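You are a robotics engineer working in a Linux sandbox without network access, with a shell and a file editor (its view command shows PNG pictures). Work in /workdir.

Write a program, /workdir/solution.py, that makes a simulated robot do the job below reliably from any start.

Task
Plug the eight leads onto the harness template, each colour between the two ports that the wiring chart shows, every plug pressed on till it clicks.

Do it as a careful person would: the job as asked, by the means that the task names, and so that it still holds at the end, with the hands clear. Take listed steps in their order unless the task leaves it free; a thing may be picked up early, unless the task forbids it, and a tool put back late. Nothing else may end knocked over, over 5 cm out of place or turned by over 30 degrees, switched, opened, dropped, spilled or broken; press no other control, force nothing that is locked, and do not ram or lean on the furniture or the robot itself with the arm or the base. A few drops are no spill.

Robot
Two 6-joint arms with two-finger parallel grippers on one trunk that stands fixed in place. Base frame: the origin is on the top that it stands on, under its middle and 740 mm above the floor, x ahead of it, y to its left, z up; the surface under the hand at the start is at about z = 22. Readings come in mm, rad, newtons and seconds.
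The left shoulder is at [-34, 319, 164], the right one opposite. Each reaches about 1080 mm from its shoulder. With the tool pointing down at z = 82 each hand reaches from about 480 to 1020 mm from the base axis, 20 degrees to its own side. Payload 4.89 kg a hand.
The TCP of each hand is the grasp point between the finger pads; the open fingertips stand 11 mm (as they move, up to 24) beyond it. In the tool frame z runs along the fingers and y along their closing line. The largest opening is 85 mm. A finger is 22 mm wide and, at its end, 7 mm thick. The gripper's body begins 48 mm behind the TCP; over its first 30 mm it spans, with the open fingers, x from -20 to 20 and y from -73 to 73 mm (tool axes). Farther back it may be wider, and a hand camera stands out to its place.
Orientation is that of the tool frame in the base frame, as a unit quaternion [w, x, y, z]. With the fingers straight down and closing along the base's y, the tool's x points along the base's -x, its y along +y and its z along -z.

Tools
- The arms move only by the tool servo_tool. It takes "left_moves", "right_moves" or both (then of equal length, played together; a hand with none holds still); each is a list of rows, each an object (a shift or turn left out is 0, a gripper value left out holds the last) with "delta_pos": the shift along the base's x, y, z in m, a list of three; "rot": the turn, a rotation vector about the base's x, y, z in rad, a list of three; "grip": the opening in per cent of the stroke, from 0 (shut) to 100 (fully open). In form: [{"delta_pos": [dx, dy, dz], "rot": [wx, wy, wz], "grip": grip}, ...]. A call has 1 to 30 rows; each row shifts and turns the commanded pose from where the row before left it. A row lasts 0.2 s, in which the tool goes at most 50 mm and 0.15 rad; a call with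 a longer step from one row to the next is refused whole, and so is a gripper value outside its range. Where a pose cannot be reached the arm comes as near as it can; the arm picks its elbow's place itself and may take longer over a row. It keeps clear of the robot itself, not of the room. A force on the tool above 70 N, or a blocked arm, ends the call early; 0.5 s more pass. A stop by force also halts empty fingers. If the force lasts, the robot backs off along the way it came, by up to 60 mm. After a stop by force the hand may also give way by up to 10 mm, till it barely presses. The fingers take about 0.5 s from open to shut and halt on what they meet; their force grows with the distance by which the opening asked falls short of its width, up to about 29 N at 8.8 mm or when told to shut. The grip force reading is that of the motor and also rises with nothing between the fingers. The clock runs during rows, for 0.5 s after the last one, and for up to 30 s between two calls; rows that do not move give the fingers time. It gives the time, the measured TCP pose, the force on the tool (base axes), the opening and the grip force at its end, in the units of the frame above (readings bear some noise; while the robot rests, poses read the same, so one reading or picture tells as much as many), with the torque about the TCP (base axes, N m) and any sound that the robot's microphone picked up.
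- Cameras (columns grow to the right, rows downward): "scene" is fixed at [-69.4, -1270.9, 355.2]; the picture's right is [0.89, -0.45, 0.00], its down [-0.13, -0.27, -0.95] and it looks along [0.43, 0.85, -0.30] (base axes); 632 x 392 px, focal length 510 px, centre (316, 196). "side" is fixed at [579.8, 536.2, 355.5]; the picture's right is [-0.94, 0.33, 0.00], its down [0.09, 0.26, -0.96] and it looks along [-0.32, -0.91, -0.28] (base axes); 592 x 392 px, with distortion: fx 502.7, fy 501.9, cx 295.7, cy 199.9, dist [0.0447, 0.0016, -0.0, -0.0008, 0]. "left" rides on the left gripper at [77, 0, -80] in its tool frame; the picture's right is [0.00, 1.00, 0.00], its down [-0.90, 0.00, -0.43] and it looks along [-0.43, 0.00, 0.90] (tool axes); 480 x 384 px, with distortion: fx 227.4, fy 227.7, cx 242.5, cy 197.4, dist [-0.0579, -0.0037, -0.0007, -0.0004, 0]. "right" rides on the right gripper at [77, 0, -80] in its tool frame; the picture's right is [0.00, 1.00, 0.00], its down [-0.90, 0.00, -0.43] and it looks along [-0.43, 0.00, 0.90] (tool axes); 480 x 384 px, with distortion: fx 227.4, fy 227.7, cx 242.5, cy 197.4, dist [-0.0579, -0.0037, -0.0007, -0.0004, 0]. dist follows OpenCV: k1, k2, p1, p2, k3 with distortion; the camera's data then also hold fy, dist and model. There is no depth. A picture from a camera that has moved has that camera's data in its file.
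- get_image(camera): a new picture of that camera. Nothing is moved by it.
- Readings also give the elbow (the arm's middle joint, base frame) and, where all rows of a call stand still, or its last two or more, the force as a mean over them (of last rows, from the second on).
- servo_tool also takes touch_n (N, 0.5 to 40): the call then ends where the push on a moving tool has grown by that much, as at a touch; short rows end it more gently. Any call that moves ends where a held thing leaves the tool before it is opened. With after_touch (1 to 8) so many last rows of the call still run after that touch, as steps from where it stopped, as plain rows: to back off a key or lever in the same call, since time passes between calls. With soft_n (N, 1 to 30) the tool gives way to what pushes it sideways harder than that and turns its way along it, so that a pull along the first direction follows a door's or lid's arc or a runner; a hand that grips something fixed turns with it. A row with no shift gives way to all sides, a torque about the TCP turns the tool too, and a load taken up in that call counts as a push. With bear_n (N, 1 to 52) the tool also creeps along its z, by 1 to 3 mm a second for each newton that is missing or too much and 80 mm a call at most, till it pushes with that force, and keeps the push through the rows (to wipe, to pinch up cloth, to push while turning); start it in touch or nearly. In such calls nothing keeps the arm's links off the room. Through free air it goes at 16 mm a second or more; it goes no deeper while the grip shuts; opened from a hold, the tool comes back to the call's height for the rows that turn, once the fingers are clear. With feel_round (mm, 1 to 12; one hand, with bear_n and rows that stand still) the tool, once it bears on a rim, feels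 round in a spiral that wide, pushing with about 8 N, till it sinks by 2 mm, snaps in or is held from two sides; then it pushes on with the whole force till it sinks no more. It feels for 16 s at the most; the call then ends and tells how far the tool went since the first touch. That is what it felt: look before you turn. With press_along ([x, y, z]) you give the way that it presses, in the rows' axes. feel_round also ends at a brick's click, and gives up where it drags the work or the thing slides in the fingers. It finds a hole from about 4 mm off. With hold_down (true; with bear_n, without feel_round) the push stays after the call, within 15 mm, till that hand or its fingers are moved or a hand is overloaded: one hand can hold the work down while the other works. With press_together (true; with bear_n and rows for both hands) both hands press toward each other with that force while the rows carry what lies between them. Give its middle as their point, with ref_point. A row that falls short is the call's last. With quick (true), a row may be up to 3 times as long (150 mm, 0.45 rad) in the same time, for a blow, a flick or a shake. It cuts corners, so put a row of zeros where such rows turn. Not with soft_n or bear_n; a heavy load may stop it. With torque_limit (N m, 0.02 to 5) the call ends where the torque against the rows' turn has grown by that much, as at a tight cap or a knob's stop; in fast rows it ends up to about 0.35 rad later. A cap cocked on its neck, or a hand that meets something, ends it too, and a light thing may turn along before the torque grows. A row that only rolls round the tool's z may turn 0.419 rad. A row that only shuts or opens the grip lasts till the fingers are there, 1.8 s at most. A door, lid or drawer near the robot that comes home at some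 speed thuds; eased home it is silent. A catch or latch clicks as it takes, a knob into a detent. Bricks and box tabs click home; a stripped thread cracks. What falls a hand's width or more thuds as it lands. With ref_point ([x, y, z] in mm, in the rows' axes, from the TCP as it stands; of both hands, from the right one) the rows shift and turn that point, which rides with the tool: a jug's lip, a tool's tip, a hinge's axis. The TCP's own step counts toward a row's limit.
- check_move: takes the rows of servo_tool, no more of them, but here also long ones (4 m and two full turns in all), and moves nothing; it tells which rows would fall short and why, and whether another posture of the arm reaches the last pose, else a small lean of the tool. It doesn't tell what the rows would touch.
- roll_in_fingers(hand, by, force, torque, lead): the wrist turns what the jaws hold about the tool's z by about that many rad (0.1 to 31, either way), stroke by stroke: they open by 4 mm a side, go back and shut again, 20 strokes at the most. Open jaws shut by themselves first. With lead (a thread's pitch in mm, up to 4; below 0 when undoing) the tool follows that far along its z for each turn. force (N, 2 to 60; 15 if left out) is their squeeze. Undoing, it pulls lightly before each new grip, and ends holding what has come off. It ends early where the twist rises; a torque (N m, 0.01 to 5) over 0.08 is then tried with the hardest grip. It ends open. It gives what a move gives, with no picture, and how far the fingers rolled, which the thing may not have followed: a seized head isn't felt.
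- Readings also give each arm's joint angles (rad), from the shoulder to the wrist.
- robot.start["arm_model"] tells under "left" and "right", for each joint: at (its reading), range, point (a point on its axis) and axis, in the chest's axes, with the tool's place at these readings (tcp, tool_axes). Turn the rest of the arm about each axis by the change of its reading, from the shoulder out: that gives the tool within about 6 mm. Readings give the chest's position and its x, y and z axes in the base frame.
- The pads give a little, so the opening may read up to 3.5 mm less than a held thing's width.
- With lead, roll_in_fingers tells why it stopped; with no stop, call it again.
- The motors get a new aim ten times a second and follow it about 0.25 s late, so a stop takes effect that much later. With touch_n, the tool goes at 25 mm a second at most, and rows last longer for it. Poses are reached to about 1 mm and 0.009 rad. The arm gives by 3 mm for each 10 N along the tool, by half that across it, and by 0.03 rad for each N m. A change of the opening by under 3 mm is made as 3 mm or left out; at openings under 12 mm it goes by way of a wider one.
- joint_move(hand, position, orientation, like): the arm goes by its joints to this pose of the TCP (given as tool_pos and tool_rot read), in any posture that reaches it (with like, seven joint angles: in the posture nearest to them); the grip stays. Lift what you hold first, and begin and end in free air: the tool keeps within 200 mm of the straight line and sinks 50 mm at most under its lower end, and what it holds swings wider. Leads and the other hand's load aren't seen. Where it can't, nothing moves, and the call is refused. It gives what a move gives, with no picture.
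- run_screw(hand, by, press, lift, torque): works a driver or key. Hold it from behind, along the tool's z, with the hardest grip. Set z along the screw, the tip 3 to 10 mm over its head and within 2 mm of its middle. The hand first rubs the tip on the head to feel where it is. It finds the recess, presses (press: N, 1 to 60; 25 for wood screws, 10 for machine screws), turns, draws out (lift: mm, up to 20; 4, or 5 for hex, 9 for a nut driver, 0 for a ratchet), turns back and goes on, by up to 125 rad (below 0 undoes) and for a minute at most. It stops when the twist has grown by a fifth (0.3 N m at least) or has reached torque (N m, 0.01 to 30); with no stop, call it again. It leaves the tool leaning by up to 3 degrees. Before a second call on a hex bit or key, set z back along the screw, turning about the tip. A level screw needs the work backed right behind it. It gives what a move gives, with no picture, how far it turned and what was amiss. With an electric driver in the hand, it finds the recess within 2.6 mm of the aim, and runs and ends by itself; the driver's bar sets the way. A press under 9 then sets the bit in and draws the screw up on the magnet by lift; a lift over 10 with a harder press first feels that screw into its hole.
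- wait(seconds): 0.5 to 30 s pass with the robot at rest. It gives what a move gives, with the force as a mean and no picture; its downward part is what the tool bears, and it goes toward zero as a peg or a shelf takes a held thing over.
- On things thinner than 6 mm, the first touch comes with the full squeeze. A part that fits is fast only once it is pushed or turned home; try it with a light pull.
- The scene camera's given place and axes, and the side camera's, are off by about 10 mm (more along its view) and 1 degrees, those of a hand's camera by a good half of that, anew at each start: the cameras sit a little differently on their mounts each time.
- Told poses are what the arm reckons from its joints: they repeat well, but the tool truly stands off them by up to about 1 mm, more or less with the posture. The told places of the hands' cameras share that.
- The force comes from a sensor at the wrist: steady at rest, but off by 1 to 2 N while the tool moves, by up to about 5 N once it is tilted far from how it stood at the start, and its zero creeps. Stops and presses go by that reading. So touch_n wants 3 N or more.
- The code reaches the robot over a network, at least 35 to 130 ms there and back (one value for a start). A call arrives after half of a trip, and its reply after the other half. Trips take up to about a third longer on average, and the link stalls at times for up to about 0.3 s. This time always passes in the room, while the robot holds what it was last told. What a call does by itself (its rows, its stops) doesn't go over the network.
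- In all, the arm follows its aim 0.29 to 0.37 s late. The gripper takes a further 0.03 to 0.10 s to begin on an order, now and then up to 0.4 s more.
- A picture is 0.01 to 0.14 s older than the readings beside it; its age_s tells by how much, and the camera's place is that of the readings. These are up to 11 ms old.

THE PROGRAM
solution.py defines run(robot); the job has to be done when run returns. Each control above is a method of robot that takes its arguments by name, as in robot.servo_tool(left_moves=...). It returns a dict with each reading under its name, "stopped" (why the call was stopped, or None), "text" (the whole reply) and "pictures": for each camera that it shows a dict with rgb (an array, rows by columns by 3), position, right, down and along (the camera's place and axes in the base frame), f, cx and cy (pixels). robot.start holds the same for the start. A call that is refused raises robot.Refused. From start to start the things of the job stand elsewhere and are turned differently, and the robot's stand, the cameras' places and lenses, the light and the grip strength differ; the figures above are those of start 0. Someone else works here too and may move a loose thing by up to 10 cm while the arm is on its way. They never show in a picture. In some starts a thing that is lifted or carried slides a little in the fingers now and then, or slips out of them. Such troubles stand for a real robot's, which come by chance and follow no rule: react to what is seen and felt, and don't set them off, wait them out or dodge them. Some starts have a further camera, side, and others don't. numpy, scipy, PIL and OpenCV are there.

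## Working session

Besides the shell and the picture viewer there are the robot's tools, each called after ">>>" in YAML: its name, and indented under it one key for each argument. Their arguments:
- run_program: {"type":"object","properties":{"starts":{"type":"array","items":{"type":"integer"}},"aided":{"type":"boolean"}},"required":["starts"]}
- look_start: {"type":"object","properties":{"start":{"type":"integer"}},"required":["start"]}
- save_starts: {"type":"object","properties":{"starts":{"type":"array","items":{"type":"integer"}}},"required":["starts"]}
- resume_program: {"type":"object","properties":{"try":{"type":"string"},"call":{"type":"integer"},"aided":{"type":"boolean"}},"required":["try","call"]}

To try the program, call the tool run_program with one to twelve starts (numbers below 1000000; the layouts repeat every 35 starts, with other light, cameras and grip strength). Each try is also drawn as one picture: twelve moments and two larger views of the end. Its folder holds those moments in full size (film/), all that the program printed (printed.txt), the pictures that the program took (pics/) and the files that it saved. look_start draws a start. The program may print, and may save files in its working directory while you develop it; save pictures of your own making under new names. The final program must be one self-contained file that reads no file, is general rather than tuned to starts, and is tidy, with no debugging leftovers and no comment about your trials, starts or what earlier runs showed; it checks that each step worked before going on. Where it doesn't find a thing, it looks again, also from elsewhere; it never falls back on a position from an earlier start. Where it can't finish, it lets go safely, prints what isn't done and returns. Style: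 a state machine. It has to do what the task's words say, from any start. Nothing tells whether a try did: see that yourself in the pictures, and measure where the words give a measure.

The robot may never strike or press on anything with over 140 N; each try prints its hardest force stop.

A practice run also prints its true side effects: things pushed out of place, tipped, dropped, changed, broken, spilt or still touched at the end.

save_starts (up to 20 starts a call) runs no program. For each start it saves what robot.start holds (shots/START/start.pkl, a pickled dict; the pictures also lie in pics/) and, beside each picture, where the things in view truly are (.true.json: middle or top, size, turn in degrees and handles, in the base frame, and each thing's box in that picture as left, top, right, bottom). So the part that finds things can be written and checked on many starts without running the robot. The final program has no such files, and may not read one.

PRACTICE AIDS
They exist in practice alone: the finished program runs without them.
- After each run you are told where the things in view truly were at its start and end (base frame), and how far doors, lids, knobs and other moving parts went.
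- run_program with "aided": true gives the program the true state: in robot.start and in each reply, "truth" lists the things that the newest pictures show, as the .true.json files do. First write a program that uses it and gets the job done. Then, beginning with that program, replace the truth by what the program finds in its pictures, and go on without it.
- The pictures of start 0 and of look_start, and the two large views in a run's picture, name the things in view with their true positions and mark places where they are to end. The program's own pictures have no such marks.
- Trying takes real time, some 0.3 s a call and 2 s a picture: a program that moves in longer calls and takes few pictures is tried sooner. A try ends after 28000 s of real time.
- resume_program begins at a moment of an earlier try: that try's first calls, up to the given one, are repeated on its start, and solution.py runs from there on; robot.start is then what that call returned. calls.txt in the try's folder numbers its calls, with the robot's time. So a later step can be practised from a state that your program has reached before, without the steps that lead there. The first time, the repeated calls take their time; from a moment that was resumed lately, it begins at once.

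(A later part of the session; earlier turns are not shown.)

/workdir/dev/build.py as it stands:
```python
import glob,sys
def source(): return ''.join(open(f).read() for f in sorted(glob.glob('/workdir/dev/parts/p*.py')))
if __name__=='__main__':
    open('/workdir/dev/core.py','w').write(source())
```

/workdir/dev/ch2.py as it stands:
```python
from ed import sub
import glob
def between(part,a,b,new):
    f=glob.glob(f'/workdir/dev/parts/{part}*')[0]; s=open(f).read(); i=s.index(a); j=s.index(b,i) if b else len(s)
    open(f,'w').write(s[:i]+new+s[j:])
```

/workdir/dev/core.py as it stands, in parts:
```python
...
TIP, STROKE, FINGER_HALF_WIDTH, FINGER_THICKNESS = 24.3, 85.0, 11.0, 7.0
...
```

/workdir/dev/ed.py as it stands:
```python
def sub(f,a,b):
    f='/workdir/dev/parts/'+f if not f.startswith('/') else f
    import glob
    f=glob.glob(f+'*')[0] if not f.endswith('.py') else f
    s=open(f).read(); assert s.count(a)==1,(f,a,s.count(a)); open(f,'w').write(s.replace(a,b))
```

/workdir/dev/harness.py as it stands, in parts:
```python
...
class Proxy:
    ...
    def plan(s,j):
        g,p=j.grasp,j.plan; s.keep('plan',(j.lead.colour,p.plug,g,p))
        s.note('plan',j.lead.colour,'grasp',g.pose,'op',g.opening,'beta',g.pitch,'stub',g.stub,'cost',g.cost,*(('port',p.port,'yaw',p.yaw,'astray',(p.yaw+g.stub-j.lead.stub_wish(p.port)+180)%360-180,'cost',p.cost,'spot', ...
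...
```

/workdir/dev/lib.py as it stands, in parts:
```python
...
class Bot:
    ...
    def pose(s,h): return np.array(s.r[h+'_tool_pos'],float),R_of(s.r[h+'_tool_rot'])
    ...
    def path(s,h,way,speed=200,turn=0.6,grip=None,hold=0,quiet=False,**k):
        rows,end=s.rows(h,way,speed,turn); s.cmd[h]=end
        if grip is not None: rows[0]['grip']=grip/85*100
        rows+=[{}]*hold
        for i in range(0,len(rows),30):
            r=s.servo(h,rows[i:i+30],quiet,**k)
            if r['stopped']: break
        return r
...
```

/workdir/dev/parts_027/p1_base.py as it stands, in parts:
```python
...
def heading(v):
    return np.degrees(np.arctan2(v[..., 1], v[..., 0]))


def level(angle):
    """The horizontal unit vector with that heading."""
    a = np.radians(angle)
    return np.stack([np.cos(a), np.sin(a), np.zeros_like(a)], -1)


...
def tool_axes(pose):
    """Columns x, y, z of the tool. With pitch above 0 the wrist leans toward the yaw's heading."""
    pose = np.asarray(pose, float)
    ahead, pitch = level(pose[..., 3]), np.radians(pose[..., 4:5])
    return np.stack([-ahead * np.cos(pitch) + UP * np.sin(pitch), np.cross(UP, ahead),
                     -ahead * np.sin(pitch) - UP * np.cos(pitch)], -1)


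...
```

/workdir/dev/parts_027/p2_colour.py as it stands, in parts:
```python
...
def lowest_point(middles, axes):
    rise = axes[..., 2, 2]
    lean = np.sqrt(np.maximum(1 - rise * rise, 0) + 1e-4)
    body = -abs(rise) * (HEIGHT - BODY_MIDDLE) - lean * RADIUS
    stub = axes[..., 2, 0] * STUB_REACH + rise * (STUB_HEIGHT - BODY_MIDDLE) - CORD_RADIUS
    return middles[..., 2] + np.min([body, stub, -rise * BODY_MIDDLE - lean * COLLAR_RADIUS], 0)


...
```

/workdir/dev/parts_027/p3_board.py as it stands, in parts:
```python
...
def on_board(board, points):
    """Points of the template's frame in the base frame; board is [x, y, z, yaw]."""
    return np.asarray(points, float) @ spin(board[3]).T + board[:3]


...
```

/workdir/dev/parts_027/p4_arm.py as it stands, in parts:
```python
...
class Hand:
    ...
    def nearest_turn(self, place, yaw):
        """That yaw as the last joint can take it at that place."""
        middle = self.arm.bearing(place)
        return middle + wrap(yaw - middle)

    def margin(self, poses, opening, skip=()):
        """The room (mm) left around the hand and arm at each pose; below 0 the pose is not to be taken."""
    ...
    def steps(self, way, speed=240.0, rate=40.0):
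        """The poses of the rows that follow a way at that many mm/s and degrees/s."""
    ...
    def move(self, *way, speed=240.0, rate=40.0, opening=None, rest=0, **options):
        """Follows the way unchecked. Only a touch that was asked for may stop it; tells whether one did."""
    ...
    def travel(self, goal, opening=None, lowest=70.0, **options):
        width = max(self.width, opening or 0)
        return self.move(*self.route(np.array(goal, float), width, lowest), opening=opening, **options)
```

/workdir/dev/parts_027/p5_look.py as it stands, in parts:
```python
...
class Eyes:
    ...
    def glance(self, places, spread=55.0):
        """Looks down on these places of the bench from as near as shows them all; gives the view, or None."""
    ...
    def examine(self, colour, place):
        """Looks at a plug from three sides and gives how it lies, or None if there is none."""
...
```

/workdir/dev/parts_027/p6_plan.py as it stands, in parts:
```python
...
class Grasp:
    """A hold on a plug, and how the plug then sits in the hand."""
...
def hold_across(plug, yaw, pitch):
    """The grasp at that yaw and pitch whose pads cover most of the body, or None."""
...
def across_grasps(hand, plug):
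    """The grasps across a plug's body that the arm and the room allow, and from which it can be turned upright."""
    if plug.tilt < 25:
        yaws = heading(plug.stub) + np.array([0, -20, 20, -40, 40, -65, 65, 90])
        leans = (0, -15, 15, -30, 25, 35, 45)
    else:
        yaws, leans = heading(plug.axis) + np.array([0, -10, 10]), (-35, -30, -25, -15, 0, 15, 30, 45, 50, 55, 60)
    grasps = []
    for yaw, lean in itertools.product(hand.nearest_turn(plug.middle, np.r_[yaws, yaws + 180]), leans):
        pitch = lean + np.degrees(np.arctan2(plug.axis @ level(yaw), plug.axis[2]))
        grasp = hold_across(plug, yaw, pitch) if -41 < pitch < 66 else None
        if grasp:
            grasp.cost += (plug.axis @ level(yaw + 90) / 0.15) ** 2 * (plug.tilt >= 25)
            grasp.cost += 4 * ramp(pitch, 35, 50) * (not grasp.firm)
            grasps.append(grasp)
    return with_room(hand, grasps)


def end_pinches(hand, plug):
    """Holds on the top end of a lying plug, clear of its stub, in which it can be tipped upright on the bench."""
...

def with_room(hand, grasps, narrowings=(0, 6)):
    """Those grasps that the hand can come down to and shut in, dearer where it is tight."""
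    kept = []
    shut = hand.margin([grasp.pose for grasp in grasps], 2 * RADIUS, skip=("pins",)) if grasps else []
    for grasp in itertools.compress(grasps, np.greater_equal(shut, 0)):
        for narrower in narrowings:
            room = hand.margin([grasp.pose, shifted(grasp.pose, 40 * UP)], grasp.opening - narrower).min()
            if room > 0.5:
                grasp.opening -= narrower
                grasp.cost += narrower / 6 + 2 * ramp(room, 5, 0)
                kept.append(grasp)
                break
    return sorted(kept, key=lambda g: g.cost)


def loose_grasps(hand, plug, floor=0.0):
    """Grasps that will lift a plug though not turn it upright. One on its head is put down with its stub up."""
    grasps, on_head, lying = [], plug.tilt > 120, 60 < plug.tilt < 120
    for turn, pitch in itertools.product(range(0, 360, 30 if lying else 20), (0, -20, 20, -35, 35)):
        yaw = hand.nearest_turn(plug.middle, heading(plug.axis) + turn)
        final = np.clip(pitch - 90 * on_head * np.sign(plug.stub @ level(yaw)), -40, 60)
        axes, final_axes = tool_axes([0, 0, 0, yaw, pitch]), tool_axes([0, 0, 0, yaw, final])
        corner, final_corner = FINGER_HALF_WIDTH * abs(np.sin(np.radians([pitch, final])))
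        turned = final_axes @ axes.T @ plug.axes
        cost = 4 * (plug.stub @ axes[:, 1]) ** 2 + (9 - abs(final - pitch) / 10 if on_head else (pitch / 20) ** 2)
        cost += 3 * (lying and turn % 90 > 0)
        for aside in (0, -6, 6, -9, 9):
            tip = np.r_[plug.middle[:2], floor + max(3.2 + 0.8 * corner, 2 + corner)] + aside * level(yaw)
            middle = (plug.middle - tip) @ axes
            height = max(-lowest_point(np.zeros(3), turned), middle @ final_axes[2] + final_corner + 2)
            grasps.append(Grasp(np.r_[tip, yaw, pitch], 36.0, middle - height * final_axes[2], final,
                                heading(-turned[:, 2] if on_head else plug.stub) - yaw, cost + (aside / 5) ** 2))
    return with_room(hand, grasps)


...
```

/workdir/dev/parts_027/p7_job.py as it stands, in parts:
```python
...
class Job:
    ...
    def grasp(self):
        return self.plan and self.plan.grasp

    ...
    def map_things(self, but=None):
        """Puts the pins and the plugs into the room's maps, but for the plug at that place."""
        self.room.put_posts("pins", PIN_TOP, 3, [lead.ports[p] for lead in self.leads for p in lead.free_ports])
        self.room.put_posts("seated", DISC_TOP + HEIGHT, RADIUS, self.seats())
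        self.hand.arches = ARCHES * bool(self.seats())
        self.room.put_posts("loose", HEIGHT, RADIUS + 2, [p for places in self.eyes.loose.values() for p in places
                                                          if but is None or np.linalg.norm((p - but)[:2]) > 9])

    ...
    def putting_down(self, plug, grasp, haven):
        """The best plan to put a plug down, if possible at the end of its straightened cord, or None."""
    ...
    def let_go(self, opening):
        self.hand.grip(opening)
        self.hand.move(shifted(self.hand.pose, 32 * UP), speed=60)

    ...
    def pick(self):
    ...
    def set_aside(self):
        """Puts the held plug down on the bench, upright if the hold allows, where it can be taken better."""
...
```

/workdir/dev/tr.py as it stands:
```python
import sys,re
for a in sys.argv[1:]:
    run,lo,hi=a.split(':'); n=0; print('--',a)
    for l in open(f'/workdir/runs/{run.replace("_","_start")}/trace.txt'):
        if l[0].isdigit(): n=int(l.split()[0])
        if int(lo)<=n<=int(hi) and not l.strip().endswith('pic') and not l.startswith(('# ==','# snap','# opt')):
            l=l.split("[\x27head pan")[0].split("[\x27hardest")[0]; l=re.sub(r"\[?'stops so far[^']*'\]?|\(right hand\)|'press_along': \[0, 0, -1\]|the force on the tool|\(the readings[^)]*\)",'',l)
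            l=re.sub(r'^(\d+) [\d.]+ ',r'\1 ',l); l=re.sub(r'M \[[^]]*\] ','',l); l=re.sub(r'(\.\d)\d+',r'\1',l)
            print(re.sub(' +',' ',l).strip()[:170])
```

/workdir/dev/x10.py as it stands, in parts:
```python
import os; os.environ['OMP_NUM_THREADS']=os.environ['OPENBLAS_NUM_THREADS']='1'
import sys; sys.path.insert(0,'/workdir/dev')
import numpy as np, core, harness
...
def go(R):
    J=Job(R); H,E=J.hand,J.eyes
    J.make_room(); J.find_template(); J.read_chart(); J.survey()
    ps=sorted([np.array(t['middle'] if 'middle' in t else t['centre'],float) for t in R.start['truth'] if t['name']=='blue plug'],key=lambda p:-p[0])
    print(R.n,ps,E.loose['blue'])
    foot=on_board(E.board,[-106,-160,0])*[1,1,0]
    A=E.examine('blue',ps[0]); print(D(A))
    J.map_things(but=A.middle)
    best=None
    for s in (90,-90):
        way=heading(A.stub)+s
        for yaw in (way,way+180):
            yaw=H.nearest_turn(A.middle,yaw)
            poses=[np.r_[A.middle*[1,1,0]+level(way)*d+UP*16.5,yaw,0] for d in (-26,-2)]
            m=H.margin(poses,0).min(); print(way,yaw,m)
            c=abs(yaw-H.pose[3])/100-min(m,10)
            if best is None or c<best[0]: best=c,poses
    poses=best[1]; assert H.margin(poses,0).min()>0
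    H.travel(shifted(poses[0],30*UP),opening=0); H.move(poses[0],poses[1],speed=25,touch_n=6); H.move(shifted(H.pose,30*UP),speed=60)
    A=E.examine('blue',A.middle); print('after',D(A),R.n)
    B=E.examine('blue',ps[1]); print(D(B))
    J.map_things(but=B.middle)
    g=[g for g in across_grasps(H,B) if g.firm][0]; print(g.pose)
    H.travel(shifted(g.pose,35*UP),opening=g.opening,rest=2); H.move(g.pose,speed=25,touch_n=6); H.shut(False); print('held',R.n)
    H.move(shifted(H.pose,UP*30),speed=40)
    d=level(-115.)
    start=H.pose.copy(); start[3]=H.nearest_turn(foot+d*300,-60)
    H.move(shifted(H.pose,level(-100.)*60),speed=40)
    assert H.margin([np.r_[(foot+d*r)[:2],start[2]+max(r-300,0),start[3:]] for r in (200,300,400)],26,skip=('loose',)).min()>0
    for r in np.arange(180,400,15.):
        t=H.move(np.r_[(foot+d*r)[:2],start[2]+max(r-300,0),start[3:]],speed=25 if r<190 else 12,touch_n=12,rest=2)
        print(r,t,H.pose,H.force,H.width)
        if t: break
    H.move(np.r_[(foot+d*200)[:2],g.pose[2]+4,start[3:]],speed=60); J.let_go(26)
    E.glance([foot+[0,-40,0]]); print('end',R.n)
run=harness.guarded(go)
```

```bash
cd /workdir/dev; cat > /tmp/e1.py <<'EOF'
import sys; sys.path.insert(0,'/workdir/dev')
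from ch2 import *
sub('p6','''def with_room(hand, grasps''','''def toppling_grasps(hand, plug):
    """Holds on the top of a standing plug, in which it is turned about its stub and put down on its side."""
    grasps = []
    for turn, (pitch, final) in itertools.product((90, -90, 65, -65, 115, -115), ((45, -35), (-30, 50), (30, -40), (-15, 60))):
        yaw = hand.nearest_turn(plug.middle, heading(plug.stub) + turn)
        hold = hold_across(plug, yaw, pitch)
        if hold:
            grasps.append(turning_grasp(plug, hold.pose, final, 30.0, abs(abs(turn) - 90) / 12 + (80 - abs(final - pitch)) / 10))
            grasps[-1].cover = 4.0
    return with_room(hand, grasps)


def turning_grasp(plug, pose, final, opening, cost, floor=0.0):
    """The grasp at that pose, from which the plug is put down at the final pitch."""
    axes, final_axes = tool_axes(pose), tool_axes(np.r_[pose[:4], final])
    turned, middle = final_axes @ axes.T @ plug.axes, (plug.middle - pose[:3]) @ axes
    corner = FINGER_HALF_WIDTH * abs(np.sin(np.radians(final)))
    height = max(-lowest_point(np.zeros(3), turned), middle @ final_axes[2] + corner + 2)
    stub = -turned[:, 2] if plug.tilt > 120 else turned[:, 0]
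    return Grasp(pose, opening, middle - height * final_axes[2], final, heading(stub) - pose[3], cost)


def with_room(hand, grasps''')
between('p6','''        axes, final_axes = tool_axes([0, 0, 0, yaw, pitch]), tool_axes([0, 0, 0, yaw, final])
        corner, final_corner''','''    return with_room(hand, grasps)


# ---------------------------------------------------------------- leads''','''        corner = FINGER_HALF_WIDTH * abs(np.sin(np.radians(pitch)))
        cost = 4 * (plug.stub @ level(yaw + 90)) ** 2 + (9 - abs(final - pitch) / 10 if on_head else (pitch / 20) ** 2)
        cost += 3 * (lying and turn % 90 > 0)
        for aside in (0, -6, 6, -9, 9):
            tip = np.r_[plug.middle[:2], floor + max(3.2 + 0.8 * corner, 2 + corner)] + aside * level(yaw)
            grasps.append(turning_grasp(plug, np.r_[tip, yaw, pitch], final, 36.0, cost + (aside / 5) ** 2))
''')
sub('p6','opening, cost, floor=0.0):\n    """The grasp at that pose','opening, cost):\n    """The grasp at that pose')
EOF
python /tmp/e1.py; python build.py; python - <<'EOF'
s=open('x10.py').read()
i=s.index("    best=None"); j=s.index("    A=E.examine('blue',A.middle)")
s=s[:i]+'''    J.lead=[l for l in J.leads if l.colour=='blue'][0]; E.loose['blue']=[A.middle]
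    J.haven=A.middle+[-20,-25,0],foot+[40,0,0]
    gs=toppling_grasps(H,A); print([(g.pose,g.pitch,round(g.cost,1)) for g in gs[:3]])
    J.plan=min(filter(None,[J.putting_down(A,g,J.haven) for g in gs]),key=lambda p:p.cost); print(J.plan.grasp.pose,J.plan.pose,J.plan.cost)
    J.pick(); J.set_aside(); A.middle=E.loose['blue'][0]
'''+s[j:]
s=s.replace("        if t: break","        if t or np.linalg.norm(H.force)>12: break").replace("np.arange(180,400,15.)","np.r_[180,np.arange(200,400,8.)]")
open('x10.py','w').write(s)
EOF
cp x10.py ../solution.py
```

```text
(no output)
```

>>> run_program:
  starts: [76,79,77]
  aided: true

```text
start 76: the program ran to its end; ended at 131 s after 85 calls; force stops 0; side effects: none; picture: runs/031_start76/film.png
truly, at the start (base frame, mm): white lead middle [208.0, -166.0, 6.0]; white plug middle [143.0, -220.0, 10.0], turned 70.0 degrees; white plug middle [293.0, -165.0, 10.0], turned 150.0 degrees; yellow lead middle [283.0, -786.0, 6.0]; yellow plug middle [169.0, -782.0, 10.0], turned 24.0 degrees; yellow plug middle [365.0, -790.0, 8.0], turned -31.0 degrees; blue lead middle [324.0, -555.0, 4.0]; blue plug middle [179.0, -570.0, 10.0], turned 30.0 degrees; blue plug middle [460.0, -607.0, 10.0], turned 136.0 degrees; green lead middle [226.0, -690.0, 5.0]; green plug middle [116.0, -743.0, 10.0], turned 51.0 degrees; green plug middle [346.0, -683.0, 10.0], turned 159.0 degrees; purple lead middle [404.0, 9.0, 7.0]; purple plug middle [317.0, 24.0, 10.0], turned 29.0 degrees; purple plug middle [450.0, -68.0, 10.0], turned 82.0 degrees; orange lead middle [277.0, -651.0, 5.0]
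truly, at the end (base frame, mm): white lead middle [208.0, -166.0, 6.0]; white plug middle [143.0, -220.0, 10.0], turned 70.0 degrees; white plug middle [293.0, -165.0, 10.0], turned 150.0 degrees; yellow lead middle [282.0, -722.0, 6.0]; yellow plug middle [189.0, -758.0, 10.0], turned 17.0 degrees; yellow plug middle [328.0, -661.0, 8.0], turned 55.0 degrees; blue lead middle [197.0, -633.0, 8.0]; blue plug middle [193.0, -743.0, 10.0], turned -4.0 degrees; blue plug middle [275.0, -532.0, 8.0], turned -165.0 degrees; green lead middle [219.0, -675.0, 5.0]; green plug middle [116.0, -743.0, 10.0], turned 51.0 degrees; green plug middle [333.0, -631.0, 10.0], turned 179.0 degrees; purple lead middle [404.0, 9.0, 7.0]; purple plug middle [317.0, 24.0, 10.0], turned 29.0 degrees; purple plug middle [450.0, -68.0, 10.0], turned 82.0 degrees; orange lead middle [275.0, -646.0, 5.0]
33 [array([ 460., -607.,   10.]), array([ 179., -570.,   10.])] [array([ 177.1, -570.3,   11. ])]
[ 463.4 -609.8   12.7] t1 top-27 stub136/1 m0.90 [(np.float64(158.7311
[(array([ 462.8, -610.5,   16.1,   45.9,  -15. ]), 60, np.float64(0.5)), (array([ 463.1, -610.7,   16.1,   70.9,  -15. ]), 60, np.float64(2.6)), (array([ 463.7, -609. ,   16.1, -109.1,  -15. ]), 60, np.float64(2.6))]
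[ 463.7 -609.    16.1 -109.1  -15. ] [ 440.9 -690.5   11.6 -145.6   60. ] 5.982247365878421
after [ 444.  -689.7    9.2] t91 top-146 stub124/0 m0.87 [(np.float64(351.95 57
[ 202.6 -555.2   12.5] t1 top-81 stub21/0 m0.90 [(np.float64(165.75324
[ 194.  -555.5    9.3    1.4   25.1]
held 66
180.0 False [ 190.3 -709.3   40.   -59.9   25.3] [-1.1  1.6 -0.2] 16.0
200.0 False [ 182.6 -726.2   37.9  -59.8   25.1] [-0.5  4.2 -0.7] 16.0
208.0 False [ 178.5 -735.2   40.4  -60.4   24.7] [-1.1  1.4 -0.5] 16.0
216.0 False [ 175.4 -742.    38.7  -59.7   25.2] [-0.9  2.3 -0.5] 16.0
224.0 False [ 172.  -749.2   39.5  -60.3   25.1] [-0.6  1.9 -0.1] 16.0
232.0 False [ 168.5 -756.6   40.3  -59.8   25. ] [-1.1  1.6 -0.5] 16.0
240.0 False [ 164.9 -763.8   38.7  -60.    25.2] [-1.1  2.  -0.9] 16.0
248.0 False [ 162.  -770.2   39.4  -60.3   25.3] [-1.1  2.  -0.5] 16.0
256.0 False [ 158.2 -778.4   39.4  -59.6   24.9] [-0.4  3.6 -0.9] 16.0
264.0 False [ 156.  -783.9   39.5  -59.8   25. ] [ 1.1  8.7 -1.1] 16.0
272.0 False [ 151.7 -790.3   38.4  -59.9   25.6] [ 2.3 12.8 -1.3] 16.0
end 85

start 79: the program ran to its end; ended at 135 s after 85 calls; force stops 0; side effects: none; picture: runs/031_start79/film.png
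truly, at the start (base frame, mm): white lead middle [223.0, -91.0, 6.0]; white plug middle [151.0, -136.0, 10.0], turned 63.0 degrees; white plug middle [307.0, -100.0, 10.0], turned 143.0 degrees; yellow lead middle [270.0, -699.0, 5.0]; yellow plug middle [161.0, -668.0, 10.0], turned 6.0 degrees; yellow plug middle [353.0, -775.0, 10.0], turned 116.0 degrees; blue lead middle [323.0, -541.0, 4.0]; blue plug middle [178.0, -557.0, 10.0], turned 30.0 degrees; blue plug middle [459.0, -594.0, 10.0], turned 135.0 degrees; green lead middle [294.0, -694.0, 6.0]; green plug middle [180.0, -737.0, 10.0], turned 43.0 degrees; green plug middle [416.0, -707.0, 10.0], turned 151.0 degrees; purple lead middle [432.0, -35.0, 6.0]; purple plug middle [340.0, -2.0, 10.0], turned 30.0 degrees; purple plug middle [501.0, -88.0, 7.0], turned 71.0 degrees; orange lead middle [459.0, -680.0, 5.0]
truly, at the end (base frame, mm): white lead middle [223.0, -91.0, 6.0]; white plug middle [151.0, -136.0, 10.0], turned 63.0 degrees; white plug middle [307.0, -100.0, 10.0], turned 143.0 degrees; yellow lead middle [270.0, -699.0, 5.0]; yellow plug middle [161.0, -668.0, 10.0], turned 6.0 degrees; yellow plug middle [353.0, -775.0, 10.0], turned 116.0 degrees; blue lead middle [208.0, -625.0, 8.0]; blue plug middle [190.0, -737.0, 10.0], turned -41.0 degrees; blue plug middle [281.0, -541.0, 8.0], turned 155.0 degrees; green lead middle [294.0, -686.0, 6.0]; green plug middle [178.0, -722.0, 10.0], turned 44.0 degrees; green plug middle [416.0, -707.0, 10.0], turned 151.0 degrees; purple lead middle [432.0, -35.0, 6.0]; purple plug middle [340.0, -2.0, 10.0], turned 30.0 degrees; purple plug middle [501.0, -88.0, 7.0], turned 71.0 degrees; orange lead middle [459.0, -680.0, 5.0]
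33 [array([ 459., -594.,   10.]), array([ 178., -557.,   10.])] [array([ 175.6, -556.5,   11. ])]
[ 461.7 -594.8   12.1] t0 top-60 stub136/0 m0.91 [(np.float64(152.0242
[(array([ 461.1, -595.4,   15.5,   46.2,  -15. ]), 60, np.float64(2.1)), (array([ 461.4, -595.6,   15.5,   71.2,  -15. ]), 60, np.float64(2.6)), (array([ 462. , -593.9,   15.5, -108.8,  -15. ]), 60, np.float64(2.6))]
[ 462.  -593.9   15.5 -108.8  -15. ] [ 394.4 -621.8   11.6 -138.2   60. ] 6.025407336107239
after [ 397.1 -619.9    9. ] t90 top-150 stub120/22 m0.87 [(np.float64(339.7 57
[ 175.5 -557.4   12.1] t1 top-69 stub39/0 m0.90 [(np.float64(160.15698
[ 167.2 -560.2   10.9   18.9   35. ]
held 66
180.0 False [ 189.9 -707.2   41.   -59.6   35.3] [-2.2  0.2 -1.2] 16.1
200.0 False [ 182.5 -726.7   40.5  -60.    35. ] [-2.   0.7 -1.4] 16.1
208.0 False [ 178.2 -733.    41.3  -60.    35. ] [-2.   0.5 -1.4] 16.1
216.0 False [ 174.7 -740.8   41.   -60.    35. ] [-1.9  0.7 -1.3] 16.1
224.0 False [ 171.4 -747.5   40.5  -60.    35. ] [-2.   0.9 -1.1] 16.1
232.0 False [ 168.6 -756.2   41.   -60.    35. ] [-1.9  1.1 -1.1] 16.1
240.0 False [ 164.8 -762.    40.8  -60.    35. ] [-2.   1.  -1.1] 16.1
248.0 False [ 161.3 -769.2   40.6  -60.4   34.9] [-1.5  1.4 -1.5] 16.1
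256.0 False [ 158.1 -774.7   40.9  -59.6   35.4] [-0.1  7.9 -2.1] 16.1
264.0 False [ 155.5 -782.4   40.3  -59.9   35.3] [ 1.8 15.  -2.4] 16.1
end 85

start 77: the program ran to its end; ended at 60 s after 43 calls; force stops 0; side effects: none; picture: runs/031_start77/film.png
truly, at the start (base frame, mm): white lead middle [240.0, -91.0, 6.0]; white plug middle [156.0, -82.0, 10.0], turned 24.0 degrees; white plug middle [300.0, -151.0, 10.0], turned 104.0 degrees; yellow lead middle [316.0, -765.0, 5.0]; yellow plug middle [204.0, -780.0, 10.0], turned 29.0 degrees; yellow plug middle [422.0, -801.0, 10.0], turned 139.0 degrees; blue lead middle [296.0, -538.0, 4.0]; blue plug middle [152.0, -561.0, 10.0], turned 32.0 degrees; blue plug middle [435.0, -584.0, 10.0], turned 138.0 degrees; green lead middle [431.0, -703.0, 5.0]; green plug middle [310.0, -685.0, 10.0], turned 14.0 degrees; green plug middle [531.0, -773.0, 10.0], turned 122.0 degrees; purple lead middle [366.0, 54.0, 6.0]; purple plug middle [286.0, 16.0, 10.0], turned 64.0 degrees; purple plug middle [447.0, 18.0, 10.0], turned 116.0 degrees; orange lead middle [341.0, -643.0, 5.0]
truly, at the end (base frame, mm): white lead middle [240.0, -91.0, 6.0]; white plug middle [156.0, -82.0, 10.0], turned 24.0 degrees; white plug middle [300.0, -151.0, 10.0], turned 104.0 degrees; yellow lead middle [316.0, -765.0, 5.0]; yellow plug middle [204.0, -780.0, 10.0], turned 29.0 degrees; yellow plug middle [422.0, -801.0, 10.0], turned 139.0 degrees; blue lead middle [296.0, -538.0, 4.0]; blue plug middle [152.0, -561.0, 10.0], turned 32.0 degrees; blue plug middle [435.0, -584.0, 10.0], turned 138.0 degrees; green lead middle [431.0, -703.0, 5.0]; green plug middle [310.0, -685.0, 10.0], turned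 14.0 degrees; green plug middle [531.0, -773.0, 10.0], turned 122.0 degrees; purple lead middle [366.0, 54.0, 6.0]; purple plug middle [286.0, 16.0, 10.0], turned 64.0 degrees; purple plug middle [447.0, 18.0, 10.0], turned 116.0 degrees; orange lead middle [341.0, -643.0, 5.0]
37 [array([ 435., -584.,   10.]), array([ 152., -561.,   10.])] [array([ 434.9, -583.5,   11. ]), array([ 149.3, -561.7,   11. ])]
[ 436.9 -586.5   12.6] t1 top-51 stub141/1 m0.92 [(np.float64(138.3262
[]
Traceback (most recent call last):
  File "/workdir/dev/harness.py", line 45, in run
    try: fn(R)
         ~~^^^
  File "solution.py", line 17, in go
    J.plan=min(filter(None,[J.putting_down(A,g,J.haven) for g in gs]),key=lambda p:p.cost); print(J.plan.grasp.pose,J.plan.pose,J.plan.cost)
           ~~~^^^^^^^^^^^^^^^^^^^^^^^^^^^^^^^^^^^^^^^^^^^^^^^^^^^^^^^^^^^^^^^^^^^^^^^^^^^^
ValueError: min() iterable argument is empty
```

```bash
cd /workdir/dev; python tr.py 031_76:40:58 | cut -c1-150; python - <<'EOF'
s=open('x10.py').read()
i=s.index("    d=level(-115.)"); j=s.index("    E.glance([foot")
s=s[:i]+'''    start=H.pose.copy()
    goal=np.r_[on_board(E.board,[-150,-20,0])[:2],330,start[3:]]
    mid=np.r_[on_board(E.board,[-150,-70,0])[:2],120,start[3:]]
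    for yaw,pitch in ((start[3],start[4]),(0,35),(-20,35)):
        mid[3:]=goal[3:]=yaw,pitch; m=H.margin(H.steps([start,mid,goal],100),26).min(); print(yaw,pitch,m)
        if m>0: break
    else: return
    for p in [mid]+list(np.linspace(mid,goal,18)[1:]):
        t=H.move(p,speed=25,touch_n=12,rest=2)
        print(t,H.pose,H.force,H.width)
        if t or np.linalg.norm(H.force)>15: break
    H.travel(np.r_[260,-700,H.pose[2]*.7,start[3:]],speed=80); H.move(np.r_[260,-760,g.pose[2]+4,start[3:]],speed=60); J.let_go(26)
'''+s[j:]
s=s.replace("J.haven=A.middle+[-20,-25,0],foot+[40,0,0]","J.haven=on_board(E.board,[10,-236,0])*[1,1,0],on_board(E.board,[-131,-120,0])*[1,1,0]")
s=s.replace("    gs=toppling_grasps(H,A);","""    if not toppling_grasps(H,A):
        J.plan=min(filter(None,[J.putting_down(A,g,J.haven) for g in across_grasps(H,A)[:2]]),key=lambda p:p.cost); J.pick(); J.set_aside(); A=E.examine('blue',E.loose['blue'][0]);E.loose['blue']=[A.middle];J.map_things(but=A.middle)
    gs=toppling_grasps(H,A);""")
open('x10.py','w').write(s)
EOF
cp x10.py ../solution.py
```

```text
-- 031_76:40:58
40 7 [466.4, -602.4, 75.4] F [0.0, 0.2, -0.3] op 30.4 0.0
41 8 {'touch_n': 6} [465.7, -603.4, 39.0] F [0.3, 0.4, 0.0] op 30.4 0.0
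42 1 [465.7, -602.9, 40.9] F [-0.6, 1.2, 3.7] op 16.4 37.2
44 2 {'touch_n': 7} [459.8, -601.3, 79.4] F [0.2, 0.3, -0.3] op 16.4 37.2
# setting [ 440.9 -690.5 11.6 -145.6 60. ] False lean 0.0 from (array([ 443.4, -634.8, 12.7]), array([ 306.7, -546.1, 0. ]))
45 4 {'touch_n': 7} [449.0, -642.0, 71.1] F [-0.2, 0.2, -0.9] op 16.4 37.4
46 5 {'touch_n': 7} [430.6, -687.9, 52.4] F [0.5, -0.5, -1.2] op 16.4 36.7
47 2 {'touch_n': 7} [423.7, -703.5, 43.7] F [1.2, -0.6, -1.8] op 16.4 36.8
48 9 {'touch_n': 3} [423.7, -703.5, 25.0] F [1.0, -1.1, -1.4] op 16.4 36.8 stopped in row 9 : TOUCH
# set at 1.3
50 1 [423.7, -703.5, 25.0] F [1.1, -1.2, -1.5] op 25.6 0.1
51 3 [423.7, -703.3, 57.1] F [1.0, -1.7, -2.0] op 25.6 0.0
52 3 [346.0, -701.5, 51.7] F [1.4, -1.4, -0.6] op 85.2 0.0
54 9 [466.1, -767.8, 88.8] F [0.1, -0.1, -0.1] op 85.2 0.0
56 5 [356.5, -672.1, 58.2] F [0.5, -0.2, -0.1] op 85.2 0.1
58 5 [199.6, -653.1, 87.0] F [0.2, -0.1, -0.2] op 85.2 0.0
```

>>> run_program:
  starts: [76,79,77]
  aided: true

```text
start 76: the program ran to its end; ended at 146 s after 91 calls; force stops 0; side effects: none; picture: runs/032_start76/film.png
truly, at the start (base frame, mm): white lead middle [208.0, -166.0, 6.0]; white plug middle [143.0, -220.0, 10.0], turned 70.0 degrees; white plug middle [293.0, -165.0, 10.0], turned 150.0 degrees; yellow lead middle [283.0, -786.0, 6.0]; yellow plug middle [169.0, -782.0, 10.0], turned 24.0 degrees; yellow plug middle [365.0, -790.0, 8.0], turned -31.0 degrees; blue lead middle [324.0, -555.0, 4.0]; blue plug middle [179.0, -570.0, 10.0], turned 30.0 degrees; blue plug middle [460.0, -607.0, 10.0], turned 136.0 degrees; green lead middle [226.0, -690.0, 5.0]; green plug middle [116.0, -743.0, 10.0], turned 51.0 degrees; green plug middle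 [346.0, -683.0, 10.0], turned 159.0 degrees; purple lead middle [404.0, 9.0, 7.0]; purple plug middle [317.0, 24.0, 10.0], turned 29.0 degrees; purple plug middle [450.0, -68.0, 10.0], turned 82.0 degrees; orange lead middle [277.0, -651.0, 5.0]
truly, at the end (base frame, mm): white lead middle [208.0, -166.0, 6.0]; white plug middle [143.0, -220.0, 10.0], turned 70.0 degrees; white plug middle [293.0, -165.0, 10.0], turned 150.0 degrees; yellow lead middle [283.0, -786.0, 6.0]; yellow plug middle [169.0, -782.0, 10.0], turned 24.0 degrees; yellow plug middle [365.0, -790.0, 8.0], turned -31.0 degrees; blue lead middle [248.0, -609.0, 37.0]; blue plug middle [272.0, -748.0, 7.0], turned 94.0 degrees; blue plug middle [243.0, -512.0, 9.0], turned 128.0 degrees; green lead middle [225.0, -645.0, 5.0]; green plug middle [138.0, -728.0, 10.0], turned 62.0 degrees; green plug middle [319.0, -632.0, 10.0], turned 128.0 degrees; purple lead middle [404.0, 9.0, 7.0]; purple plug middle [317.0, 24.0, 10.0], turned 29.0 degrees; purple plug middle [450.0, -68.0, 10.0], turned 82.0 degrees; orange lead middle [276.0, -621.0, 5.0]
33 [array([ 460., -607.,   10.]), array([ 179., -570.,   10.])] [array([ 177.4, -570.3,   11. ])]
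[ 463.6 -609.5   12.4] t1 top-22 stub136/1 m0.90 [(np.float64(159.1674
[(array([ 462.9, -610.2,   15.7,   45.8,  -15. ]), 60, np.float64(0.5)), (array([ 463.3, -610.4,   15.7,   70.8,  -15. ]), 60, np.float64(2.6)), (array([ 463.9, -608.7,   15.7, -109.2,  -15. ]), 60, np.float64(2.6))]
[ 462.9 -610.2   15.7   45.8  -15. ] [ 295.1 -703.    11.6    0.2   60. ] 5.247949988855854
after [ 292.6 -704.3    9.2] t90 top-7 stub83/-6 m0.88 [(np.float64(359.3381 57
[ 177.6 -572.1   12.4] t1 top-69 stub39/0 m0.90 [(np.float64(154.88161
[ 169.7 -574.9   10.9   19.4   35. ]
held 66
19.354800055404127 35.02030080462677 13.653026323531675
False [ 222.2 -456.2  121.3   19.    35.1] [-1.3  1.6 -0.9] 16.0
False [ 222.  -453.1  132.    19.1   34.8] [-1.7  1.4 -0.9] 16.0
False [ 222.3 -450.2  145.    19.5   35.4] [-1.3  1.4 -0.9] 16.0
False [ 222.3 -446.9  157.2   19.6   34.8] [-1.7  1.5 -1.1] 16.0
False [ 222.9 -443.9  169.6   19.2   35. ] [-1.4  1.4 -1.1] 16.0
False [ 221.9 -441.2  181.9   19.3   35. ] [-1.6  1.5 -1.2] 16.0
False [ 222.  -437.9  194.    19.2   35. ] [-1.4  1.7 -1. ] 16.0
False [ 222.6 -436.2  206.2   19.6   35.1] [-1.4  2.  -1.2] 16.0
False [ 222.4 -432.3  218.5   19.6   35.2] [-1.5  0.9 -3.2] 16.0
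False [ 222.3 -429.3  230.4   19.    35. ] [-1.7 -0.6 -6.3] 15.6
False [ 221.8 -426.5  243.9   19.5   34.8] [-1.9 -0.7 -6.7] 15.6
False [ 223.2 -423.2  256.9   19.6   34.9] [-1.7  0.7 -2.3] 15.6
False [ 221.9 -420.   268.7   19.    35. ] [-1.3  1.6 -0.7] 15.6
False [ 222.4 -417.5  279.8   19.5   35.2] [-1.8  1.2 -3. ] 15.6
False [ 222.2 -415.8  291.6   19.5   35.1] [-1.3 -1.4 -8.8] 15.6
False [ 222.7 -411.4  305.2   19.5   35. ] [-1.6 -1.1 -9. ] 16.0
False [ 221.7 -409.1  315.4   19.2   34.9] [ -1.   -3.2 -15.9] 16.0
end 91

start 79: the program ran to its end; ended at 147 s after 90 calls; force stops 0; side effects: none; picture: runs/032_start79/film.png
truly, at the start (base frame, mm): white lead middle [223.0, -91.0, 6.0]; white plug middle [151.0, -136.0, 10.0], turned 63.0 degrees; white plug middle [307.0, -100.0, 10.0], turned 143.0 degrees; yellow lead middle [270.0, -699.0, 5.0]; yellow plug middle [161.0, -668.0, 10.0], turned 6.0 degrees; yellow plug middle [353.0, -775.0, 10.0], turned 116.0 degrees; blue lead middle [323.0, -541.0, 4.0]; blue plug middle [178.0, -557.0, 10.0], turned 30.0 degrees; blue plug middle [459.0, -594.0, 10.0], turned 135.0 degrees; green lead middle [294.0, -694.0, 6.0]; green plug middle [180.0, -737.0, 10.0], turned 43.0 degrees; green plug middle [416.0, -707.0, 10.0], turned 151.0 degrees; purple lead middle [432.0, -35.0, 6.0]; purple plug middle [340.0, -2.0, 10.0], turned 30.0 degrees; purple plug middle [501.0, -88.0, 7.0], turned 71.0 degrees; orange lead middle [459.0, -680.0, 5.0]
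truly, at the end (base frame, mm): white lead middle [223.0, -91.0, 6.0]; white plug middle [151.0, -136.0, 10.0], turned 63.0 degrees; white plug middle [307.0, -100.0, 10.0], turned 143.0 degrees; yellow lead middle [270.0, -699.0, 5.0]; yellow plug middle [161.0, -668.0, 10.0], turned 6.0 degrees; yellow plug middle [353.0, -775.0, 10.0], turned 116.0 degrees; blue lead middle [246.0, -619.0, 32.0]; blue plug middle [265.0, -756.0, 7.0], turned 78.0 degrees; blue plug middle [260.0, -524.0, 8.0], turned 142.0 degrees; green lead middle [294.0, -694.0, 6.0]; green plug middle [180.0, -737.0, 10.0], turned 43.0 degrees; green plug middle [416.0, -707.0, 10.0], turned 151.0 degrees; purple lead middle [432.0, -35.0, 6.0]; purple plug middle [340.0, -2.0, 10.0], turned 30.0 degrees; purple plug middle [501.0, -88.0, 7.0], turned 71.0 degrees; orange lead middle [459.0, -680.0, 5.0]
33 [array([ 459., -594.,   10.]), array([ 178., -557.,   10.])] [array([ 175.3, -556.2,   11. ])]
[ 461.7 -594.8   12. ] t0 top-54 stub136/0 m0.91 [(np.float64(149.6890
[(array([ 461. , -595.4,   15.4,   45.8,  -15. ]), 60, np.float64(2.1)), (array([ 461.4, -595.6,   15.4,   70.8,  -15. ]), 60, np.float64(2.6)), (array([ 462. , -593.9,   15.4, -109.2,  -15. ]), 60, np.float64(2.6))]
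[ 462.  -593.9   15.4 -109.2  -15. ] [ 380.1 -622.8   11.6 -137.7   60. ] 4.584941461439308
after [ 383.3 -621.8    9. ] t91 top-156 stub114/20 m0.87 [(np.float64(360.3 57
[ 175.5 -557.3   12.1] t0 top-77 stub38/0 m0.90 [(np.float64(161.01146
[ 167.1 -560.1   10.9   18.4   35. ]
held 66
18.385245808506355 34.954469239495914 13.106360701669578
False [ 222.4 -455.3  118.6   18.3   35.3] [-1.4 -0.5  0.1] 16.1
False [ 221.6 -451.9  132.8   18.2   35.1] [-1.4 -0.1  0.3] 16.1
False [ 222.1 -449.1  144.1   18.9   34.5] [-1.3 -0.4 -0.1] 16.1
False [ 222.2 -446.1  157.9   18.3   35.3] [-1.3 -0.5  0.1] 16.1
False [ 222.4 -443.5  169.1   18.4   34.9] [-1.3 -0.3  0.2] 16.1
False [ 221.5 -440.1  181.8   18.4   35.2] [-1.6 -0.5 -0. ] 16.1
False [ 222.2 -437.4  194.3   18.5   35. ] [-1.7 -0.4 -0.9] 16.1
False [ 222.5 -434.   206.4   18.4   34.9] [-1.5 -0.5 -0.1] 16.1
False [ 222.2 -432.   218.9   17.9   34.5] [-1.2 -0.6 -0.5] 16.1
False [ 221.5 -428.2  230.9   18.4   35. ] [-1.5 -0.9 -1.4] 16.1
False [ 222.7 -425.6  243.5   18.4   35. ] [-1.2 -0.6 -0.6] 16.1
False [ 221.8 -422.9  255.9   18.4   35. ] [-1.4 -0.7 -0.7] 16.1
False [ 221.5 -419.8  266.3   18.4   35.3] [-1.6 -3.1 -6.4] 15.6
False [ 222.  -418.   280.3   18.3   34.8] [-1.4 -3.4 -7.8] 15.6
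False [ 222.1 -414.3  291.6   18.4   34.8] [ -1.2  -5.1 -12.4] 16.1
False [ 221.6 -411.8  302.8   18.5   35.1] [ -1.1  -8.4 -21.1] 16.1
end 90

start 77: the program ran to its end; ended at 164 s after 106 calls; force stops 0; side effects: none; picture: runs/032_start77/film.png
truly, at the start (base frame, mm): white lead middle [240.0, -91.0, 6.0]; white plug middle [156.0, -82.0, 10.0], turned 24.0 degrees; white plug middle [300.0, -151.0, 10.0], turned 104.0 degrees; yellow lead middle [316.0, -765.0, 5.0]; yellow plug middle [204.0, -780.0, 10.0], turned 29.0 degrees; yellow plug middle [422.0, -801.0, 10.0], turned 139.0 degrees; blue lead middle [296.0, -538.0, 4.0]; blue plug middle [152.0, -561.0, 10.0], turned 32.0 degrees; blue plug middle [435.0, -584.0, 10.0], turned 138.0 degrees; green lead middle [431.0, -703.0, 5.0]; green plug middle [310.0, -685.0, 10.0], turned 14.0 degrees; green plug middle [531.0, -773.0, 10.0], turned 122.0 degrees; purple lead middle [366.0, 54.0, 6.0]; purple plug middle [286.0, 16.0, 10.0], turned 64.0 degrees; purple plug middle [447.0, 18.0, 10.0], turned 116.0 degrees; orange lead middle [341.0, -643.0, 5.0]
truly, at the end (base frame, mm): white lead middle [240.0, -91.0, 6.0]; white plug middle [156.0, -82.0, 10.0], turned 24.0 degrees; white plug middle [300.0, -151.0, 10.0], turned 104.0 degrees; yellow lead middle [316.0, -765.0, 5.0]; yellow plug middle [204.0, -780.0, 10.0], turned 29.0 degrees; yellow plug middle [422.0, -801.0, 10.0], turned 139.0 degrees; blue lead middle [186.0, -480.0, 56.0]; blue plug middle [181.0, -392.0, 27.0], turned -99.0 degrees; blue plug middle [261.0, -525.0, 9.0], turned 148.0 degrees; green lead middle [431.0, -703.0, 5.0]; green plug middle [310.0, -685.0, 10.0], turned 14.0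 degrees; green plug middle [531.0, -773.0, 10.0], turned 122.0 degrees; purple lead middle [366.0, 54.0, 6.0]; purple plug middle [286.0, 16.0, 10.0], turned 64.0 degrees; purple plug middle [447.0, 18.0, 10.0], turned 116.0 degrees; orange lead middle [322.0, -621.0, 5.0]
37 [array([ 435., -584.,   10.]), array([ 152., -561.,   10.])] [array([ 434.9, -583.8,   11. ]), array([ 149.2, -560.9,   11. ])]
[ 436.9 -586.6   12.7] t1 top-55 stub141/1 m0.92 [(np.float64(137.6688
[(array([ 373.7, -649.5,   15.4, -133.1,  -15. ]), 60, np.float64(0.5)), (array([ 372.4, -650.8,   15.4,   46.9,  -15. ]), 60, np.float64(0.5)), (array([ 373.9, -649.8,   15.4, -158.1,  -15. ]), 60, np.float64(2.6))]
[ 373.7 -649.5   15.4 -133.1  -15. ] [ 396.2 -660.1   11.7 -149.2   60. ] 3.076421365056355
after [ 398.7 -659.3    8.8] t91 top-145 stub125/4 m0.87 [(np.float64(324.31 79
[ 149.8 -562.2   12. ] t1 top-43 stub34/-0 m0.91 [(np.float64(152.1677
[ 142.6 -564.1   12.4   14.5   45.3]
held 88
14.49734705135296 45.33079840922655 16.45599233792972
False [ 218.6 -455.7  120.1   14.7   45.4] [-0.1  1.2 -0.5] 16.1
False [ 221.2 -453.3  132.3   14.3   45.4] [-0.1  1.5 -0.5] 16.1
False [ 221.2 -450.8  144.2   14.6   45.3] [ 0.1  1.7 -0.4] 16.1
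False [ 220.5 -448.2  156.9   14.7   45.3] [ 0.   1.2 -0.5] 16.1
False [ 220.9 -444.   169.5   14.2   45.3] [ 0.1  1.2 -0.5] 16.1
False [ 221.5 -442.4  182.    14.7   45.3] [ 0.1  1.3 -0.6] 16.1
False [ 220.9 -438.6  194.3   14.2   45.2] [ 0.2  1.6 -0.6] 16.1
False [ 221.  -435.8  206.5   14.7   45.2] [ 0.1  0.5 -2. ] 16.1
False [ 219.9 -433.5  218.6   14.3   45.7] [ 0.2  1.2 -1.4] 16.1
False [ 221.5 -429.9  231.7   14.8   45.2] [ 0.1  1.1 -1.4] 16.1
False [ 220.6 -427.3  242.9   14.3   45.2] [ 0.1  1.3 -1.2] 16.1
False [ 220.7 -424.2  255.9   14.6   45.5] [ 0.1  1.3 -1. ] 16.1
False [ 220.6 -421.6  267.2   14.5   45.7] [ 0.1 -0.6 -5.6] 15.6
False [ 221.  -418.4  280.5   14.5   45.2] [ 0.1 -1.2 -7.6] 15.6
False [ 220.8 -415.7  291.1   14.6   45.2] [  0.4  -2.5 -11.3] 16.1
Traceback (most recent call last):
  File "/workdir/dev/harness.py", line 45, in run
    try: fn(R)
         ~~^^^
  File "solution.py", line 35, in go
    t=H.move(p,speed=25,touch_n=12,rest=2)
  File "/workdir/dev/core.py", line 842, in move
    raise Stuck(stopped)
core.Stuck: stopped in row 5 (right hand): the held thing left the tool; the commanded pose is now the measured one
```

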